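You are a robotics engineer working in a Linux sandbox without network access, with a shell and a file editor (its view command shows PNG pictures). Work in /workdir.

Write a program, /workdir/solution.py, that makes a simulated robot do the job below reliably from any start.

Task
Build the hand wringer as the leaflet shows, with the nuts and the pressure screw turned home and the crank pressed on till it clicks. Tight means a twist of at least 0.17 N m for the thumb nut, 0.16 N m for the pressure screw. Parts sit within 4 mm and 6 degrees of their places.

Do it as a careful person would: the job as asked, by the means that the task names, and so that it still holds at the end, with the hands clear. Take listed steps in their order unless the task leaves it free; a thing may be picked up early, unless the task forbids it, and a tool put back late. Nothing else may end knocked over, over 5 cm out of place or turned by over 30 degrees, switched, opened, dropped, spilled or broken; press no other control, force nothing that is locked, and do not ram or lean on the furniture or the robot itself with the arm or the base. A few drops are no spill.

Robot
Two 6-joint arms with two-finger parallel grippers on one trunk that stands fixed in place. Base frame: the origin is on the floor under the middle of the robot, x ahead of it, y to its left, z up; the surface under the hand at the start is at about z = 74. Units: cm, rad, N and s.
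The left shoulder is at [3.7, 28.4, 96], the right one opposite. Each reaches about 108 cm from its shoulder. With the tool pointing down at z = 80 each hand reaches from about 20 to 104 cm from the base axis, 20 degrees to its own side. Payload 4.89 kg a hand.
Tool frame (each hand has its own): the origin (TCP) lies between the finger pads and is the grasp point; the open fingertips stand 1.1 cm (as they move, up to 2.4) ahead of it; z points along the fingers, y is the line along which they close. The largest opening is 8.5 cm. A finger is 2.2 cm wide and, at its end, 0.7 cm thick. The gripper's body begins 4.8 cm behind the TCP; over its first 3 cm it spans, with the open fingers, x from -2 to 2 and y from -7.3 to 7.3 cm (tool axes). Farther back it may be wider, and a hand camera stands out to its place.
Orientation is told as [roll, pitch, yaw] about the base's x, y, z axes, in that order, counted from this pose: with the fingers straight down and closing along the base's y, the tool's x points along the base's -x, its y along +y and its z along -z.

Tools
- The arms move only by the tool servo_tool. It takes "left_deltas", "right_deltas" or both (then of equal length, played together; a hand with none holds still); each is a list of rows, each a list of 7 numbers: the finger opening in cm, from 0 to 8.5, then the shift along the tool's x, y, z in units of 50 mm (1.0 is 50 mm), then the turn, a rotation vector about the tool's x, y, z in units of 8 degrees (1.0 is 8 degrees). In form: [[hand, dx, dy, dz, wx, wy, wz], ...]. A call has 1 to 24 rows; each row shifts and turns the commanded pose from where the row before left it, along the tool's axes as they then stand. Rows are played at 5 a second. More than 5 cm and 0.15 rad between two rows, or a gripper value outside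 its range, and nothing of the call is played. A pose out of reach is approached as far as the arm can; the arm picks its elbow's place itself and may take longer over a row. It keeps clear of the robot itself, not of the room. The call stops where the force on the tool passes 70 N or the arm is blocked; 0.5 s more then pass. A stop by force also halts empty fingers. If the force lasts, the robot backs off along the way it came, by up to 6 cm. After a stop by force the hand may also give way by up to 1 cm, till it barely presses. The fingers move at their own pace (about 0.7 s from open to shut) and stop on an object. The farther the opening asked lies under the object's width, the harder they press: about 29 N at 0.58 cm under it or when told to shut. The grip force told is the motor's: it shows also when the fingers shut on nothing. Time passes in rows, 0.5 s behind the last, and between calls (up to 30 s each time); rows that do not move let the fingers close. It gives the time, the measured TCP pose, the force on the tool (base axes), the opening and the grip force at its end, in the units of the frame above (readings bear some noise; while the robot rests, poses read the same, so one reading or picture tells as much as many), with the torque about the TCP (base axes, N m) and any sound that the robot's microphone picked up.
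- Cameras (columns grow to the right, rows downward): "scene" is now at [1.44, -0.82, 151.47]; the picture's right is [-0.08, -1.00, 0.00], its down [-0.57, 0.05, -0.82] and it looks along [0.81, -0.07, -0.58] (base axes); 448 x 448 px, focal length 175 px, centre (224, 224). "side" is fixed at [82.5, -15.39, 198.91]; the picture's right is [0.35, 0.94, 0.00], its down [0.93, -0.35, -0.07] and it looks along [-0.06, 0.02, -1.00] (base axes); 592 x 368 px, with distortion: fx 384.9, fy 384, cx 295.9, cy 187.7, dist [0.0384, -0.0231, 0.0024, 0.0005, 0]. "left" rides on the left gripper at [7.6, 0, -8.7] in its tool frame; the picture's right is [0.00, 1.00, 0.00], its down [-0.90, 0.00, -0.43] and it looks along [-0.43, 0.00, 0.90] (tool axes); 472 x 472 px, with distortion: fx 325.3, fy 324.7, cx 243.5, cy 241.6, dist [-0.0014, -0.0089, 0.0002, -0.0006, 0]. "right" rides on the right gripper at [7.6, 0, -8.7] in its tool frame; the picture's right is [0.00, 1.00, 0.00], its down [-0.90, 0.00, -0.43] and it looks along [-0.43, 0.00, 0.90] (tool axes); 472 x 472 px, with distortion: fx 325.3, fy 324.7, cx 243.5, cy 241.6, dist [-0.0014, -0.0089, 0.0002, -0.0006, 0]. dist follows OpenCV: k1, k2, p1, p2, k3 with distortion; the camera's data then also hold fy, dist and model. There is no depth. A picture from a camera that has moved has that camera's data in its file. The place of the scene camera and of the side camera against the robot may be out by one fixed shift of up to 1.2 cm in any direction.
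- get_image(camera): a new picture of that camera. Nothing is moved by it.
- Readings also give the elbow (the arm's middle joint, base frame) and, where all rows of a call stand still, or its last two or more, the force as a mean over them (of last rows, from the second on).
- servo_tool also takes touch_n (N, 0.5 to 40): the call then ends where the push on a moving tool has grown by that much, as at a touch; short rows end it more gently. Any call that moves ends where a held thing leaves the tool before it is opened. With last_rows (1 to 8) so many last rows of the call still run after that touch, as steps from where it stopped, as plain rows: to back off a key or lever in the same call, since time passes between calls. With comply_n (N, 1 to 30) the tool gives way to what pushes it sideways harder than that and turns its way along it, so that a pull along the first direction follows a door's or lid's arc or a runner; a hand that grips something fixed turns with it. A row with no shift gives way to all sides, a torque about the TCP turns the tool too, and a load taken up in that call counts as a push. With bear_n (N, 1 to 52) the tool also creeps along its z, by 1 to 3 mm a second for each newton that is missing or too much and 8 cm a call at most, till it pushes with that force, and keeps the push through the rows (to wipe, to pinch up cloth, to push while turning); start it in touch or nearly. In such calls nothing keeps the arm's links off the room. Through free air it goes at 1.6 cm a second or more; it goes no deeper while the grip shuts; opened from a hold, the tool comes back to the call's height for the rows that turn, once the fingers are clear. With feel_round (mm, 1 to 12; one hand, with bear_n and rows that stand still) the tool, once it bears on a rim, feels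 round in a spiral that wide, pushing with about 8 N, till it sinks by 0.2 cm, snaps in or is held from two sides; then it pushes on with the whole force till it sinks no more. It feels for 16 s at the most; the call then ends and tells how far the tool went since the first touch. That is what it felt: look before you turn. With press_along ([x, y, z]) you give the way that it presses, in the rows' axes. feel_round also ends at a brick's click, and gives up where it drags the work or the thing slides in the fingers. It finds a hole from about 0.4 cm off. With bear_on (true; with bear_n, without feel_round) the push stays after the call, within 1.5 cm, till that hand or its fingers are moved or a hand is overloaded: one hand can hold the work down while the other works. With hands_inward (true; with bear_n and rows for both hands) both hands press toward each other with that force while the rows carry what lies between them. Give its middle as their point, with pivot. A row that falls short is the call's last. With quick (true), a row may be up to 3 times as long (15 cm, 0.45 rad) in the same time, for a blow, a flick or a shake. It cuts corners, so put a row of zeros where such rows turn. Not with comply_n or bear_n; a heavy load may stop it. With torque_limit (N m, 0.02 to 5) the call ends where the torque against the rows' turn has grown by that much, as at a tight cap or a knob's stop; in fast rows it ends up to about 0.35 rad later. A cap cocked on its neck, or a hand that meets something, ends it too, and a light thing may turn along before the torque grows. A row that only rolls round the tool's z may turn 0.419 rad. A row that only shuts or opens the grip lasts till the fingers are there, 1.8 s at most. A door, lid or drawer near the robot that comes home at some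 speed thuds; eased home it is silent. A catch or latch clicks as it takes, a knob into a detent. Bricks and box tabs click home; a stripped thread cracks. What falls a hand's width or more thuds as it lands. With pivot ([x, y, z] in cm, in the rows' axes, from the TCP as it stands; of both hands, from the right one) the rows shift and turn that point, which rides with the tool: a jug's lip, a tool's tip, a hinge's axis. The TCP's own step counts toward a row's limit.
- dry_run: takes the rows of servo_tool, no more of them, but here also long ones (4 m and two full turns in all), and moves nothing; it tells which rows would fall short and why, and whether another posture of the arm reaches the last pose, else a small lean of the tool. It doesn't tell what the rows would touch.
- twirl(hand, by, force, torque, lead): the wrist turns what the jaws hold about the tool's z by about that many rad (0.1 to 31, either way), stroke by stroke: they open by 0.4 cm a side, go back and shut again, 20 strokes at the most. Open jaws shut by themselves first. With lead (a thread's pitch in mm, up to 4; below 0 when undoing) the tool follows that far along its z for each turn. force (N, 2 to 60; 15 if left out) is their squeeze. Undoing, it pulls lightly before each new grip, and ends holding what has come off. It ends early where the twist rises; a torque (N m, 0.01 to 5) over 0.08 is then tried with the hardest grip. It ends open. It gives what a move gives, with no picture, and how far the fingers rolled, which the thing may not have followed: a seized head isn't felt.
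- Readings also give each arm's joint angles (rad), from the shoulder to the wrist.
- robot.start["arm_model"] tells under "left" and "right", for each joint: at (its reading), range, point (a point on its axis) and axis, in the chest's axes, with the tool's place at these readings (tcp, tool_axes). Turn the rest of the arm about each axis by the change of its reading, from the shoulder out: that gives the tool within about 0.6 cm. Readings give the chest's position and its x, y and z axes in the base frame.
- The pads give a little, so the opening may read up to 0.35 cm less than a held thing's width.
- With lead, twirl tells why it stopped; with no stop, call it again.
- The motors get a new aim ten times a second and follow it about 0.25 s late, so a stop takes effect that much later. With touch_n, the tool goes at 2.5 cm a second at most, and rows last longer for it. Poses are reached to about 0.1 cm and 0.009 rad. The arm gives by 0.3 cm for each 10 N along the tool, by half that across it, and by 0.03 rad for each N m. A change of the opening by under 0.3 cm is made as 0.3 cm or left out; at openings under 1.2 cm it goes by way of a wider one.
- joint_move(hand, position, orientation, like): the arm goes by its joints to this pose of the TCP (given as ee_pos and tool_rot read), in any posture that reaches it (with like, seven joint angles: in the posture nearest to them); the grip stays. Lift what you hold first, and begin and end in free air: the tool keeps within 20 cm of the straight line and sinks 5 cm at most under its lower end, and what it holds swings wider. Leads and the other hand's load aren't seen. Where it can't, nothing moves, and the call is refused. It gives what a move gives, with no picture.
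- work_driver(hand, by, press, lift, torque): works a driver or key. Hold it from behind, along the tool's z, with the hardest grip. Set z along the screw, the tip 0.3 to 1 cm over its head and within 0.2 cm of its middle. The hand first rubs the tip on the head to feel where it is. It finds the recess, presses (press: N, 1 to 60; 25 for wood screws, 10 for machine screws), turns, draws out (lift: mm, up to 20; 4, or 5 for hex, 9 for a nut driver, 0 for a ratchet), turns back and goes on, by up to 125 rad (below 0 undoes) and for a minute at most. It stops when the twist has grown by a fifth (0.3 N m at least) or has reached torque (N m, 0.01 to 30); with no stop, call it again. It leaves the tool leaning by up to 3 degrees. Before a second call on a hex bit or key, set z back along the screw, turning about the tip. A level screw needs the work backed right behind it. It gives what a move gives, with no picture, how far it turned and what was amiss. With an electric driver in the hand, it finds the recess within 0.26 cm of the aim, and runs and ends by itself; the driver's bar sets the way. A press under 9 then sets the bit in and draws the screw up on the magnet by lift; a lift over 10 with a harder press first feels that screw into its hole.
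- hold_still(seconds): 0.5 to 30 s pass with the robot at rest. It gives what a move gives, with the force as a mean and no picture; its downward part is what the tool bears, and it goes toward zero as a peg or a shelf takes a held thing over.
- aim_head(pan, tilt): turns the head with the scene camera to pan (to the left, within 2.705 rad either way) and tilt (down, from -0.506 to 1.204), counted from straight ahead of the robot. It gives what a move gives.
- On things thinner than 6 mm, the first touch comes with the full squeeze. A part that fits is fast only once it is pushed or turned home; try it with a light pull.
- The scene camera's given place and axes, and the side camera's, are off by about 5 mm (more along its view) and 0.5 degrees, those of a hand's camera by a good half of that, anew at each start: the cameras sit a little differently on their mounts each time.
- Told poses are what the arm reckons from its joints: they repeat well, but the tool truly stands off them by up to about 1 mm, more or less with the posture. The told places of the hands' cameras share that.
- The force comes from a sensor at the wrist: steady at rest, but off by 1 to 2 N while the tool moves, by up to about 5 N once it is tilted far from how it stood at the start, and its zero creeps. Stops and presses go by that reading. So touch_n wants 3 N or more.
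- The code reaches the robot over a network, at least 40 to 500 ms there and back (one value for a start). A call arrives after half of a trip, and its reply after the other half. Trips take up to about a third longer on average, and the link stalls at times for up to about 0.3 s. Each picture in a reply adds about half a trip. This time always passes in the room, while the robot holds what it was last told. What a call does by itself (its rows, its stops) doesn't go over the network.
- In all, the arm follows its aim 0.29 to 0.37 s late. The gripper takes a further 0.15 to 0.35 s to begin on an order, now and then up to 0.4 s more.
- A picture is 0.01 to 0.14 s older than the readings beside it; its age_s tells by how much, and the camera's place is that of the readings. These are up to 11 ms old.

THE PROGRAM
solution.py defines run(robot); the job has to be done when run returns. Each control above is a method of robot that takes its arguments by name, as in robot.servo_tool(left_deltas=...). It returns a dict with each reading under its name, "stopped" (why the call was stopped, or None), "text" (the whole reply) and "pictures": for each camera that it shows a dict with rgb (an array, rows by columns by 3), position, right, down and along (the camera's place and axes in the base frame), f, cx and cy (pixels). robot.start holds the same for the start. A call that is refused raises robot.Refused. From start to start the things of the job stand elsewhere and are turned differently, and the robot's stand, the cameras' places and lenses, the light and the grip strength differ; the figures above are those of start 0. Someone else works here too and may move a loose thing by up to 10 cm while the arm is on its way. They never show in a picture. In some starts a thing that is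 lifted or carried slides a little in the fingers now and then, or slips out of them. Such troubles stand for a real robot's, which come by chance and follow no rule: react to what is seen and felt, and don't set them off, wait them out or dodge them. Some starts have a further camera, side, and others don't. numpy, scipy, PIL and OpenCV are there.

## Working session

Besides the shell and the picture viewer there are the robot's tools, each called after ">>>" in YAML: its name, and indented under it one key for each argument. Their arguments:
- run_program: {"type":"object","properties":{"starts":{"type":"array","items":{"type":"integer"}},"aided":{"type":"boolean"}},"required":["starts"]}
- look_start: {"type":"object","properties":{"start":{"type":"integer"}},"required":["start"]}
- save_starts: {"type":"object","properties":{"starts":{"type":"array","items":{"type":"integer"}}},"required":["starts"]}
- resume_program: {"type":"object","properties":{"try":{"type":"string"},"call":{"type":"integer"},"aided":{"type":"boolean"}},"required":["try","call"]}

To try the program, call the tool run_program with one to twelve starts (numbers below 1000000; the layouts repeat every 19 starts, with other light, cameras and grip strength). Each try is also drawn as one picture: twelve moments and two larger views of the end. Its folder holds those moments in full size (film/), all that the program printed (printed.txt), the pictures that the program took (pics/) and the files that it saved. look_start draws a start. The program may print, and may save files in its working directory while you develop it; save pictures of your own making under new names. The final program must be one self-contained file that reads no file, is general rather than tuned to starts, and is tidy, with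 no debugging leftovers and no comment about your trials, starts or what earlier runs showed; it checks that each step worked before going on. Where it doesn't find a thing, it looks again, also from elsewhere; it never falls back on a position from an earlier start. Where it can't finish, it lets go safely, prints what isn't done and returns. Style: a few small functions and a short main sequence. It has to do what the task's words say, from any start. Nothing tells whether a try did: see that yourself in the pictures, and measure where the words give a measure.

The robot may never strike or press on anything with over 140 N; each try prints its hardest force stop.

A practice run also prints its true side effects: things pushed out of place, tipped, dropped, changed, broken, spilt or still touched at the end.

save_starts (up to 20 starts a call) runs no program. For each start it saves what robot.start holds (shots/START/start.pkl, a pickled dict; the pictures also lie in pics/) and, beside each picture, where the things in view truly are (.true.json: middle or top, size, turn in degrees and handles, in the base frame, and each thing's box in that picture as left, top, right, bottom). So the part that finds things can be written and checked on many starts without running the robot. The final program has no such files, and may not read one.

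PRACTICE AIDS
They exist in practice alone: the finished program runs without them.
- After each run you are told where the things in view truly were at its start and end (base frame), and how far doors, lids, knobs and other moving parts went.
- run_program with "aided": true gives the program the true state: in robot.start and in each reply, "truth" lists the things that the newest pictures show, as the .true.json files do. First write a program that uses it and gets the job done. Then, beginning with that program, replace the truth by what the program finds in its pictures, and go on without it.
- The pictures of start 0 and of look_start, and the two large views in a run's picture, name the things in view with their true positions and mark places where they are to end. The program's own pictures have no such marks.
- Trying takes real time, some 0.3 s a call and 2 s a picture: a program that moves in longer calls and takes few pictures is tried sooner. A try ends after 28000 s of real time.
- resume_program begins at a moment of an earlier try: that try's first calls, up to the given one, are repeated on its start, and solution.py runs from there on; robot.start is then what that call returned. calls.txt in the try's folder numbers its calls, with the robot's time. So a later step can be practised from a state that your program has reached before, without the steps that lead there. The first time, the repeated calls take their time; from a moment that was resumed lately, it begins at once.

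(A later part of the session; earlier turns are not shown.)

```bash
cd /workdir && ls -la . src dev dev/exp runs && cat solution.py && cat dev/exp/common.py
```

```text
.:
total 40
drwxr-xr-x  8 agent agent 4096 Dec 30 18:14 .
drwxr-xr-x 22 root  root  4096 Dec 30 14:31 ..
drwxr-xr-x  5 agent agent 4096 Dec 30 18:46 dev
drwxr-xr-x  2 agent agent 4096 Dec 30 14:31 pics
drwxr-xr-x 10 agent agent 4096 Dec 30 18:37 runs
drwxr-xr-x 21 agent agent 4096 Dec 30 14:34 shots
-rw-r--r--  1 agent agent  937 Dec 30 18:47 solution.py
drwxr-xr-x  2 agent agent 4096 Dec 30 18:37 src
drwxr-xr-x  3 agent agent 4096 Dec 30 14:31 start0

dev:
total 84
drwxr-xr-x 5 agent agent 4096 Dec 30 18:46 .
drwxr-xr-x 8 agent agent 4096 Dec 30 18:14 ..
drwxr-xr-x 2 agent agent 4096 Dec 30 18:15 __pycache__
-rw-r--r-- 1 agent agent 1416 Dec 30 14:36 bot.py
-rw-r--r-- 1 agent agent 1302 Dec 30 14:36 cam.py
drwxr-xr-x 2 agent agent 4096 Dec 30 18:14 exp
-rw-r--r-- 1 agent agent 5340 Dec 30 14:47 geom_models.py
-rw-r--r-- 1 agent agent 4779 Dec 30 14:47 geomfit.py
-rwxr-xr-x 1 agent agent  357 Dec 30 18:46 lg.sh
-rw-r--r-- 1 agent agent 3140 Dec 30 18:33 lib.py
-rw-r--r-- 1 agent agent  843 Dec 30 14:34 mont.py
-rw-r--r-- 1 agent agent 1000 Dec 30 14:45 rect.py
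-rw-r--r-- 1 agent agent  461 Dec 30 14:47 t1.py
-rw-r--r-- 1 agent agent 2454 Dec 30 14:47 t2.py
-rw-r--r-- 1 agent agent 1312 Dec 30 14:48 t3.py
-rw-r--r-- 1 agent agent 2437 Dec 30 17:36 t4.py
-rw-r--r-- 1 agent agent  933 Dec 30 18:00 t5.py
-rw-r--r-- 1 agent agent  841 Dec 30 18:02 t6.py
drwxr-xr-x 2 agent agent 4096 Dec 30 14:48 tmp

dev/exp:
total 16
drwxr-xr-x 2 agent agent 4096 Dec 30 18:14 .
drwxr-xr-x 5 agent agent 4096 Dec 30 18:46 ..
-rw-r--r-- 1 agent agent 7048 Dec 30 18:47 common.py

runs:
total 40
drwxr-xr-x 10 agent agent 4096 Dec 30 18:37 .
drwxr-xr-x  8 agent agent 4096 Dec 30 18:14 ..
drwxr-xr-x  4 agent agent 4096 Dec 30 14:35 002_start0
drwxr-xr-x  4 agent agent 4096 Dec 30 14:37 003_start1
drwxr-xr-x  4 agent agent 4096 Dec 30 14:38 004_start1
drwxr-xr-x  4 agent agent 4096 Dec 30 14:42 005_start1
drwxr-xr-x  4 agent agent 4096 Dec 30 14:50 006_start1
drwxr-xr-x  6 agent agent 4096 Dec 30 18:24 007_start1
drwxr-xr-x  6 agent agent 4096 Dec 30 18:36 008_start1
drwxr-xr-x  6 agent agent 4096 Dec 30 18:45 009_start1

src:
total 56
drwxr-xr-x 2 agent agent 4096 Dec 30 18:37 .
drwxr-xr-x 8 agent agent 4096 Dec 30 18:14 ..
-rw-r--r-- 1 agent agent 6647 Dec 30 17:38 a_geometry.py
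-rw-r--r-- 1 agent agent 7429 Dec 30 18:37 b_parts.py
-rw-r--r-- 1 agent agent 8862 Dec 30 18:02 c_vision.py
-rw-r--r-- 1 agent agent 8621 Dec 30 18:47 d_arms.py
-rw-r--r-- 1 agent agent 5699 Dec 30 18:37 f_handling.py
exec(open('/workdir/dev/exp/common.py').read())
def run(robot):
    b=restore(robot,'/workdir/runs/009_start1/state_3.pk')
    try:
        for n,(kind,seat,drop,entry) in enumerate([(MIDDLE,shift(11.2,0,8.7),9,2.2),(MIDDLE,shift(-11.2,0,8.7),9,2.2),(TOP_ROLLER,shift(z=12.5),0,10.5),
            (TOP,shift(11.2,0,12.5),5.2,2.2),(TOP,shift(-11.2,0,12.5),5.2,2.2),(SPRING,shift(z=14.2),0,8),(CUP,shift(z=16.8),0,1.5),(BRIDGE,shift(z=19.2),0,3.3)]):
            t,hand,T,seat=put(b,kind,seat,drop,entry)
            if drop:
                hand.move(raised(T,-.6),.2,touch_n=14);hand.move(hand.pose);drop+=hand.pose[2,3]-T[2,3]
                let_go(hand,entry+2);t.seat=raised(seat,drop)
                push_home(b,t,seat,drop)
            else:
                assert press(hand,T,limit=14)<1
                finish(b,t,hand,seat,entry)
            save(b,str(n+4))
    except Exception:
        traceback.print_exc(file=sys.stdout)
exec(open('/workdir/dev/lib.py').read())
import traceback
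def cradle_at(T): return (Shape([box((-7,7),(-6.3,6.3),(0,0.8))]+mirrored([box((5,6.4),(-6.3,6.3),(0,2.6))],0),step=0.5),T)
def start1(bench):
    L=[(FRAME,68.55,2.4,0,-88.3),(PAN,48.76,-28.84,0,5.9),(BRONZE,43.43,-18.86,0,-105.4),(BRONZE,46.48,15.31,0,-82.8),(TOP,43.28,-11.91,0,-108.6),(TOP,42.19,4.14,0,-88.8),
       (MIDDLE,50.35,-10.49,0,-164.6),(MIDDLE,49.49,9.36,0,-81.2),(BOARD,56.86,-36.69,0,-.6),(BOARD,64,-49,0,4),(CUP,83.38,-35.7,0,0),(PUCK,72.21,-27.96,0,0),(NUT,55.43,2.59,0,0),(NUT,39.71,14.53,0,0),
       (DRIVE_ROLLER,57.8,22,2.67,0),(TOP_ROLLER,57.8,29.06,2.67,0),(BRIDGE,57.18,38.79,0,.7),(SPRING,59.66,54.55,0,139.3)]
    bench.things=[Thing(k,at(x,y,74+z,d)) for k,x,y,z,d in L]
    bench.frame=bench.things[0]
    bench.fixtures=[cradle_at(at(57.8,25.5,74,0))]
def save(bench,tag):
    d=dict(things=[(t.kind.name,t.pose,t.seat) for t in bench.things],mounts=[h.mount for h in bench.hands],told=[h.told_mount for h in bench.hands],table=bench.table,fixtures=bench.fixtures and [T for s,T in bench.fixtures],
           hands=[(h.aim,h.opening,bench.things.index(h.held) if h.held else None,h.hold) for h in bench.hands])
    pickle.dump(d,open('state_%s.pk'%tag,'wb'));note('=== saved',tag,'time',max(h.reply['time_s'] for h in bench.hands));print('saved',tag,max(h.reply['time_s'] for h in bench.hands))
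def restore(robot,path):
    d=pickle.load(open(path,'rb'));K={k.name:k for k in globals().values() if isinstance(k,Kind)}
    robot.start.setdefault('pictures',{})
    for h in ('left','right'):
        if h not in robot.start['pictures']: robot.start['pictures'][h]=robot.get_image(camera=h)['pictures'][h]
    b=Bench(robot)
    for n,T,s in d['things']:
        b.things.append(Thing(K[n],T));b.things[-1].seat=s
    b.frame=b.things[0];b.table=d['table'];b.fixtures=[cradle_at(T) for T in d['fixtures']]
    for h,m,t,(aim,o,k,hold) in zip(b.hands,d['mounts'],d['told'],d['hands']):
        h.mount,h.told_mount,h.aim,h.opening,h.hold=m,t,aim,o,hold;h.held=None if k is None else b.things[k]
    return b
def park(hand): hand.travel(pose((42,58*hand.side,110),hand.side*0.3*Z)@DOWN)
def loose(bench,kind): return [t for t in bench.things if t.kind is kind and t.seat is None]
def truth(bench,name):
    note('TRUTH',[ (o['centre'],o['yaw'],o['tilt']) for o in bench.robot.get_image(camera='side')['truth'] if o['name']==name])
def put(bench,kind,seat,drop,entry,k=0):
    t=loose(bench,kind)[k];note('=====',kind.name)
    rel=raised(seat,drop)
    goals=[bench.frame.pose@rel@spin(Z,2*PI*k/kind.turns) for k in range(kind.turns)]
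    t0=time.time();grip,goal=plan_carry(bench,t,goals,entry);hand=grip.hand
    note('plan',hand.name,grip.lean,fmt(grip.tool),round(time.time()-t0,2))
    rel=inv(bench.frame.pose)@goal
    for h in bench.hands:
        if h is not hand and h.aim[1,3]*h.side<50: park(h)
    pick(bench,t,grip)
    sight_held(hand,hand.look())
    T=hover(bench,hand,rel,entry+2)
    approach(hand,raised(T,entry))
    s=hand.move(raised(T,0.6),0.4,touch_n=5) or (drop==0 and hand.move(raised(T,-0.3),0.12,touch_n=4))
    note('stop',s,'at',(hand.pose[:3,3]-T[:3,3]).round(2))
    return t,hand,T,raised(rel,-drop)
def finish(bench,t,hand,seat,rise):
    let_go(hand,rise);t.seat=seat
    hand.move(raised(hand.aim,3),opening=8.5)
    sight(bench,t,hand.look(),[.1,.1,.3,.02,.02,.02])
def press(hand,goal,way=-Z,limit=35,near=0.3):
    idle=hand.reading('wrist_force')@way
    def short(): return (goal[:3,3]-hand.pose[:3,3])@way
    for k in range(14):
        before=short()
        s=hand.move(shift(*way*(max(before,0)+0.25 if k==0 else np.clip(before,0,0.2)+0.2))@hand.aim,0.4,touch_n=limit)
        force=idle-hand.reading('wrist_force')@way
        note('   press short',round(short(),2),'force',round(force,1))
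        if s or force>limit or (short()<near and before-short()<0.07): break
    hand.move(hand.pose)
    return short()
def put(bench,kind,seat,drop,entry,k=0,limit=30):
    t=loose(bench,kind)[k];note('=====',kind.name)
    goals=[bench.frame.pose@raised(seat,drop)@spin(Z,2*PI*k/kind.turns) for k in range(kind.turns)]
    grip,goal=plan_carry(bench,t,goals,entry);hand=grip.hand
    note('plan',hand.name,grip.lean,fmt(grip.tool))
    rel=inv(bench.frame.pose)@goal
    for h in bench.hands:
        if h is not hand and h.aim[1,3]*h.side<50: park(h)
    pick(bench,t,grip)
    T=hover(bench,hand,rel,entry+1.5)
    hand.move(raised(T,entry),1.5)
    s=hand.move(raised(T,0.6),0.3,touch_n=4) or hand.move(raised(T,-0.3),0.12,touch_n=4)
    note('stop',bool(s),'at',(hand.pose[:3,3]-T[:3,3]).round(2))
    return t,hand,T,raised(rel,-drop)
def push_home(bench,t,seat,drop):
    opts=[]
    for hand,flip,lean in itertools.product(bench.hands,(0,PI),(-.8,.8)):
        g=Grip(hand,t.kind.grips[0],flip,lean);T=bench.frame.pose@seat@g.tool
        P=[raised(T,h) for h in np.linspace(0,drop+8,8)]
        c=strain(hand,P[0])+strain(hand,P[-1])+(hand.aim[1,3]*hand.side>50)
        if c<np.inf and can_pass(hand,P,g.wide,bench.obstacles(t),0.1): opts.append((c,g))
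    g=min(opts,key=lambda o:o[0])[1];hand=g.hand;note('regrip',hand.name,g.lean)
    for h in bench.hands:
        if h is not hand and h.aim[1,3]*h.side<50: park(h)
    hand.travel(raised(bench.frame.pose@seat@g.tool,14),g.wide)
    v=hand.look();F=sight(bench,bench.frame,v,[0.12, 0.12, 0.08, 0.002, 0.002, 0.015]).pose
    sight(bench,t,v,[.05,.05,.5,.005,.005,.005])
    T=F@seat@g.tool
    hand.move(raised(T,drop),0.5,touch_n=6);hand.grip(g.width-1)
    press(hand,T);hand.grip(g.wide);t.seat=seat
    sight(bench,t,hand.look(),[.05,.05,.5,.005,.005,.005])
    hand.move(raised(T,14),2,touch_n=8)
def poke(point,yaw,lean):
    "tool pose whose lowest shut fingertip edge is at the point"
    return pose(point,yaw*Z)@spin(Y,lean)@DOWN@shift(-1.1*np.sign(lean),0,-fingertip(0))
def push_home(bench,t,seat,drop):
    opts=[];top=t.shape.high[2]-0.19*(t.kind is not TOP)
    for hand,yaw,lean in itertools.product(bench.hands,(0,PI),(-.87,.87)):
        G=poke((0,0,top),yaw,lean);G=shift(x=-.3*np.sign(G[0,2]))@G
        T=bench.frame.pose@seat@G
        P=[raised(T,h) for h in np.linspace(0,drop+3,8)]
        c=strain(hand,P[0])+strain(hand,P[-1])+(hand.aim[1,3]*hand.side>50)
        ok=c<np.inf and can_pass(hand,P,0,bench.obstacles(t),0.05)
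        note('  opt',hand.name,yaw,lean,round(c,2),ok,[round(hand.room(p,0,[],bench.obstacles(t)),2) for p in P])
        if ok: opts.append((c,hand,G))
    _,hand,G=min(opts,key=lambda o:o[0])
    for h in bench.hands:
        if h is not hand and h.aim[1,3]*h.side<50: park(h)
    hand.travel(raised(bench.frame.pose@seat@G,drop+3),0)
    v=hand.look();F=sight(bench,bench.frame,v,[0.12, 0.12, 0.08, 0.002, 0.002, 0.015]).pose
    sight(bench,t,v,[.05,.05,.5,.005,.005,.005])
    T=F@seat@G
    hand.move(raised(T,drop+1),1)
    press(hand,T,limit=40);t.seat=seat
    hand.move(raised(hand.aim,2),1)
    sight(bench,t,hand.look(),[.05,.05,.5,.005,.005,.005])
    hand.move(raised(T,drop+3),2,touch_n=8)
```

```bash
cd /workdir && cat src/a_geometry.py src/b_parts.py
```

```text
import functools
import itertools

import cv2
import numpy as np
from scipy.spatial import ConvexHull
from scipy.spatial.transform import Rotation

X, Y, Z = np.eye(3)
PI = np.pi


# ---------------------------------------------------------------- poses (4 x 4 matrices, cm and rad)

def pose(place=(0, 0, 0), turn=(0, 0, 0)):
    """The pose with this place and this rotation vector."""
    T = np.eye(4)
    T[:3, :3] = cv2.Rodrigues(np.array(turn, float))[0]
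    T[:3, 3] = place
    return T


def shift(x=0.0, y=0.0, z=0.0):
    return pose((x, y, z))


def spin(axis, angle):
    return pose(turn=angle * axis)


def inv(T):
    out = np.eye(4)
    out[:3, :3] = T[:3, :3].T
    out[:3, 3] = -T[:3, :3].T @ T[:3, 3]
    return out


def apply(T, points):
    return np.asarray(points, float) @ T[:3, :3].T + T[:3, 3]


def turn_of(T):
    return Rotation.from_matrix(T[:3, :3]).as_rotvec()


def yaw_of(T):
    return np.arctan2(T[1, 0], T[0, 0])


def wrap(angle, period=2 * PI):
    return (angle + period / 2) % period - period / 2


def unit(v):
    return v / np.maximum(np.linalg.norm(v, axis=-1, keepdims=True), 1e-12)


def gap(A, B):
    """The distance and the angle between two poses."""
    return np.linalg.norm(A[:3, 3] - B[:3, 3]), np.linalg.norm(turn_of(inv(A) @ B))


# ---------------------------------------------------------------- shapes

def box(xs, ys, zs):
    return np.array(list(itertools.product(xs, ys, zs)), float)


def prism(axis, span, outline):
    """An outline in the two other axes, drawn out along an axis (0, 1 or 2)."""
    return np.array([np.insert(np.array(p, float), axis, s) for s in span for p in outline])


def lathe(axis, profile, centre=(0, 0), sides=24):
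    """A round piece about an axis from (radius, height) pairs."""
    a = np.arange(sides) * 2 * PI / sides
    circle = np.c_[np.cos(a), np.sin(a)]
    return np.vstack([prism(axis, [h], r * circle + centre) for r, h in profile])


def mirrored(pieces, *axes):
    for axis in axes:
        pieces = pieces + [p * (1 - 2 * np.eye(3)[axis]) for p in pieces]
    return pieces


class Shape:
    """A rigid thing: convex pieces, flat rings drawn on them (holes, rims) and points along all edges."""

    def __init__(self, pieces, rings=(), step=0.25):
        self.corners = np.vstack(list(pieces) + list(rings))
        self.low, self.high = self.corners.min(0), self.corners.max(0)
        self.centre = (self.low + self.high) / 2
        self.radius = np.linalg.norm(self.corners - self.centre, axis=1).max()
        self.planes, edges, first = [], [], 0
        for piece in pieces:
            hull = ConvexHull(piece)
            self.planes.append(np.unique(hull.equations.round(5), axis=0))
            for f, g in ((f, g) for f, near in enumerate(hull.neighbors) for g in near if f < g):
                n, m = hull.equations[[f, g], :3]
                if n @ m < 0.9995:
                    edges.append((*(np.intersect1d(*hull.simplices[[f, g]]) + first), n, m, n @ m < 0.9, False))
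            first += len(piece)
        for ring in rings:
            n = unit(np.cross(ring[1] - ring[0], ring[2] - ring[0]))
            edges += [(first + k, first + (k + 1) % len(ring), n, -n, True, True) for k in range(len(ring))]
            first += len(ring)
        self.all_planes, self.firsts = np.vstack(self.planes), np.cumsum([0, *map(len, self.planes[:-1])])
        self.sample_edges(*map(np.array, zip(*edges)), step)
        probes = np.vstack([self.corners, self.points])
        self.probes = probes[np.unique(np.round(probes / 0.5), axis=0, return_index=True)[1]]

    def sample_edges(self, i, j, n, m, sharp, drawn, step):
        run = self.corners[j] - self.corners[i]
        length = np.linalg.norm(run, axis=1)
        count = np.ceil(length / step).astype(int)
        e = np.repeat(np.arange(len(i)), count)
        t = np.concatenate([(np.arange(c) + 0.5) / c for c in count])
        points, along = self.corners[i[e]] + t[:, None] * run[e], unit(run)[e]
        side = np.cross(along, n[e])
        angles = np.arange(16) * PI / 8 + 0.1
        filled = sum(self.depth(points + 0.02 * (np.cos(a) * n[e] + np.sin(a) * side)) > 0 for a in angles)
        own = np.arccos(np.clip(np.sum(n[e] * m[e], 1), -1, 1)) < 0.46
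        keep = drawn[e] | ((filled < 15) & ((filled != 8) | own))
        e = e[keep]
        self.points, self.along, self.faces = points[keep], along[keep], np.array([n[e], m[e]])
        self.sharp, self.drawn, self.length = sharp[e], drawn[e], (length / count)[e]
        self.ends, self.t = (i[e], j[e]), t[keep]  # dev

    def depth(self, points):
        """How far points lie inside (below zero: about how far outside)."""
        outside = self.all_planes[:, :3] @ points.T + self.all_planes[:, 3:]
        return -np.maximum.reduceat(outside, self.firsts).min(0)

    def distance(self, points, within):
        """About how far the nearest of the points is from the shape, if that is less than `within`."""
        near = np.all((points > self.low - within) & (points < self.high + within), axis=1)
        return min(within, -self.depth(points[near]).max()) if near.any() else within

    def hides(self, eye, points, slack=0.04):
        """Which points are hidden from the eye by this shape (all in its own axes)."""
        rays = points - eye
        reach = np.linalg.norm(rays, axis=1)
        rays = rays / reach[:, None]
        hidden = np.zeros(len(points), bool)
        near = np.flatnonzero(np.linalg.norm(np.cross(rays, self.centre - eye), axis=1) < self.radius)
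        for p in self.planes if len(near) else ():
            slope = rays[near] @ p[:, :3].T
            t = -(p[:, :3] @ eye + p[:, 3] + slack) / np.where(np.abs(slope) < 1e-9, 1e-9, slope)
            enter, leave = np.where(slope < 0, t, 0).max(1), np.where(slope >= 0, t, 1e9).min(1)
            hidden[near] |= enter < np.minimum(leave, reach[near])
        return hidden

    def facing(self, eye):
        """The edge points that would show from the eye if nothing stood in the way."""
        a, b = np.sum(self.faces * (eye - self.points), axis=2) > 0
        return np.flatnonzero((a != b) | (self.sharp & a))


def clearance(these, those, within=3.0):
    """The least distance between two lists of (shape, pose), if that is less than `within`."""
    for (a, A), (b, B) in itertools.product(these, those):
        between = inv(B) @ A
        if np.linalg.norm(apply(between, a.centre) - b.centre) < a.radius + b.radius + within:
            within = b.distance(apply(between, a.probes), within)
            within = a.distance(apply(inv(between), b.probes), within)
    return within


# ---------------------------------------------------------------- the shapes of the parts and of the hand
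# A part's axes are the frame's once it is fitted: x toward the crank, y to the back, z up.

def ring(axis, radius, height, centre=(0, 0)):
    return lathe(axis, [(radius, height)], centre)


def frame_shape():
    post = np.vstack([box((10.2, 12.2), (1.55, 3.35), (1.45, 18.78)), box((10.4, 12.0), (1.75, 3.15), (19.18,))])
    stud = lathe(2, [(0.29, 19.18), (0.29, 21.8)], (11.2, 2.45), 12)
    bracket = prism(0, (10.6, 11.8), [(3.35, 8.25), (8.3, 8.25), (8.3, 7.47), (3.35, 4.2)])
    gusset = prism(0, (10.6, 11.8), [(3.35, 1.45), (6.57, 1.45), (3.35, 6.9)])
    pin = lathe(2, [(0.33, 8.25), (0.33, 9.46)], (11.2, 6.2), 12)
    sill = box((10.2, 12.2), (-1.55, 1.55), (1.45, 6.9))
    side_rib = prism(0, (-6.05, 6.05), [(2.9, 1.45), (3.29, 1.45), (3.29, 2.07)])
    end_rib = prism(1, (-1.78, 1.78), [(8.6, 1.45), (9.24, 1.45), (9.24, 2.07)])
    base = box((-13.5, 13.5), (-7, 7), (0.42, 1.45))
    return Shape([base] + mirrored([post, stud, bracket, gusset, pin], 0, 1)
                 + mirrored([sill, end_rib], 0) + mirrored([side_rib], 1))


def bearing_shape(height, groove_over, groove_under):
    low, high = 0.6 * groove_under, height - 0.6 * groove_over
    cheek = [(1.5, 0), (1.5, height), (0.63 + 0.3 * groove_over, height), (0.63, high + 0.17 * groove_over),
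             (0.63, low - 0.2 * groove_under), (0.63 + 0.3 * groove_under, 0)]
    return Shape([box((-1.46, 1.46), (-0.63, 0.63), (low, high))] + mirrored([prism(0, (-1.46, 1.46), cheek)], 1)
                 + mirrored([box((1.05, 1.46), (1.5, 2.1), (0, height))], 0, 1), step=0.15)


def pan_shape():
    def rim(a, b, r, z):
        turns = [(k * PI / 2 + t, k) for k in range(4) for t in np.linspace(0, PI / 2, 5)]
        return np.array([((a - r) * (1, -1, -1, 1)[k] + r * np.cos(t), (b - r) * (1, 1, -1, -1)[k] + r * np.sin(t), z)
                         for t, k in turns])
    return Shape([np.vstack([rim(8.5, 2.8, 0.55, 1.8), rim(8.38, 2.69, 0.55, 0)])], [rim(8.22, 2.52, 0.35, 1.8)])


def roller_shape(crank_end):
    return Shape([lathe(0, [(1.75, -8), (1.9, -7.85), (1.9, 7.85), (1.75, 8)]), lathe(0, [(0.83, -9.6), (0.83, 9.6)]),
                  lathe(0, [(0.55, -13.1), (0.55, crank_end)])])


def spring_shape():
    back = [(0, 2.6), (2.2, 2.6), (5.0, 2.27), (7.46, 1.68), (9.6, 1.0), (13.13, 1.0)]
    leaf = [prism(1, (-1.3, 1.3), [a, b, (b[0], b[1] - 0.48), (a[0], a[1] - 0.48)]) for a, b in zip(back, back[1:])]
    hook = prism(1, (-1.3, 1.3), [(13.13, 1.0), (13.38, 0.7), (13.38, 0), (13.15, 0), (13.1, 0.52)])
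    return Shape(mirrored(leaf + [hook], 0) + [lathe(2, [(0.3, 2.6), (0.3, 3.2)], sides=12)])


def bridge_shape():
    arm = prism(1, (-1.4, 1.4), [(0, 0), (0, 1.85), (9.8, 1.2), (9.8, 0)])
    return Shape(mirrored([box((9.8, 12.6), (-3.6, 3.6), (0, 1.2)), arm], 0) + [lathe(2, [(1.8, 0), (1.8, 2.0)])],
                 mirrored([ring(2, 0.44, 1.2, (11.2, 2.45))], 0, 1) + [ring(2, 0.69, 2.0)])


def board_shape():
    return Shape([box((-12.4, 12.4), (-2.2, 2.2), (0, 1.1))], mirrored([ring(2, 0.57, 1.1, (11.2, 0))], 0))


def nut_shape():
    return Shape([lathe(2, [(1.22, 0.4), (1.22, 1.5)]), lathe(2, [(0.97, 0), (0.97, 0.4)])], [ring(2, 0.3, 1.5)], 0.15)


def screw_shape():
    return Shape([box((-2.5, 2.5), (-0.39, 0.39), (4.23, 5.67)), lathe(2, [(0.89, 3.74), (0.89, 5.49)]),
                  lathe(2, [(0.47, 0), (0.47, 3.74)], sides=12)], step=0.15)


def crank_shape():
    handle = lathe(0, [(0.85, 0.5), (1.09, 1.45), (1.09, 4.65), (0.64, 5.5)], (0, -6))
    return Shape([lathe(0, [(1.05, -1.7), (1.05, 0.5)]), box((-0.5, 0.5), (-0.6, 0.6), (-6, 0)),
                  lathe(0, [(0.89, -0.5), (0.89, 0.5)], (0, -6)), handle], [ring(0, 0.77, -1.7)], 0.15)


def knuckle(opening):
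    """The y and z of a finger's knuckle in the tool's axes."""
    out = opening / 2 - 0.57
    return 1.32 + out, np.sqrt(5.749 ** 2 - out ** 2) - 7.75


def fingertip(opening):
    """How far the fingertips stand ahead of the TCP."""
    return knuckle(opening)[1] + 4.45


@functools.lru_cache(maxsize=None)
def hand_shape(opening, camera=True):
    y, z = knuckle(opening)
    pad = box((-1.1, 1.1), (opening / 2, opening / 2 + 0.8), (z + 0.7, z + 4.45))
    finger = prism(0, (-1.35, 1.35), [(y - 0.6, z - 0.5), (y - 0.55, z + 0.7), (y, z + 3.2), (y + 0.55, z + 3.0),
                                      (y + 2.4, z - 0.3), (y + 2.3, z - 1.2)])
    links = prism(0, (-1.95, 1.95), [(0.7, -7.8), (y - 0.6, z + 0.2), (y, z + 0.6), (y + 0.6, z + 0.2),
                                     (y + 2.4, z - 0.6), (6.8, -6.4), (6.8, -9.2), (3, -9.2)])
    body = [box((-3, 3), (-3.9, 3.9), (-9, -6.4)), lathe(2, [(4, -20), (4, -9)], sides=8)]
    return Shape(mirrored([pad, finger, links], 1) + body + camera * [box((3, 9.6), (-2.2, 2.2), (-12.5, -7.7))],
                 step=0.5)


def pads_shape(opening):
    """Just those edges of the two pads that the hand's camera sees sharply."""
    y, z = opening / 2, knuckle(opening)[1] + 0.7
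    pads = Shape(mirrored([box((-1.1, 1.1), (y + 0.15, y + 0.66), (z, z + 3.41)),
                           box((-1.1, 1.1), (y, y + 0.15), (z, z + 3.76))], 1), step=0.1)
    side, ahead = np.abs(pads.points[:, 1]) - y, pads.points[:, 2] - z
    strip = (side > 0.14) & (pads.points[:, 0] > 1.09) & (ahead < 3.42)
    far_edge = (side < 0.01) & (pads.points[:, 0] < -1.09) & (ahead > 0.1) & (ahead < 3.1)
    tip = (side < 0.01) & (np.abs(pads.points[:, 0]) < 0.55) & (ahead > 3.7)
    pads.length = pads.length * (strip | far_edge | tip)
    return pads


class Kind:
    """A kind of part. It looks the same `turns` times in a full turn about z.

    Each of `grips` is (x, y, z, yaw, width): the pads close on x, y along a line that is turned by yaw from the
    part's y, with the fingertips down to z.
    """

    def __init__(self, name, shape, count, turns, grips=()):
        self.name, self.shape, self.count, self.turns, self.grips = name, shape, count, turns, grips


def along_x(places, z, width):
    return [(x, 0, z, 0, width) for x in places]


def all_round(z, width):
    return [(0, 0, z, k * PI / 6, width) for k in range(6)]


FRAME = Kind("frame", frame_shape(), 1, 2)
PAN = Kind("drip pan", pan_shape(), 1, 2, along_x((0, -2, 2), 0.85, 5.55))
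BRONZE = Kind("bronze bearing", bearing_shape(1.8, True, False), 2, 2, [(0, 0, 0.4, PI / 2, 2.92)])
MIDDLE = Kind("middle bearing", bearing_shape(3.8, True, True), 2, 2, [(0, 0, 2.0, PI / 2, 2.92)])
TOP = Kind("top bearing", bearing_shape(2.2, False, True), 2, 2, [(0, 0, 1.0, PI / 2, 2.92)])
DRIVE_ROLLER = Kind("drive roller", roller_shape(15.6), 1, 1, along_x((0.3, -0.7, 1.3), -1.1, 3.8))
TOP_ROLLER = Kind("top roller", roller_shape(13.1), 1, 2, along_x((0, -1, 1), -1.1, 3.8))
SPRING = Kind("leaf spring", spring_shape(), 1, 2, along_x((0,), 1.2, 2.6))
CUP = Kind("thrust cup", Shape([lathe(2, [(1.19, 0), (1.19, 1.38)])], step=0.15), 1, 12, all_round(0.25, 2.38))
BRIDGE = Kind("bridge", bridge_shape(), 1, 2, along_x((0,), 0.3, 3.6))
NUT = Kind("thumb nut", nut_shape(), 4, 12, all_round(0.3, 2.44))
SCREW = Kind("pressure screw", screw_shape(), 1, 2)
BOARD = Kind("feed board", board_shape(), 2, 2, along_x((0, -3, 3), 0.15, 4.4))
CRANK = Kind("crank", crank_shape(), 1, 1)
PUCK = Kind("screw stand", Shape([lathe(2, [(2.4, 0), (2.4, 2.38)])], [ring(2, 0.61, 2.38)]), 1, 12)
```

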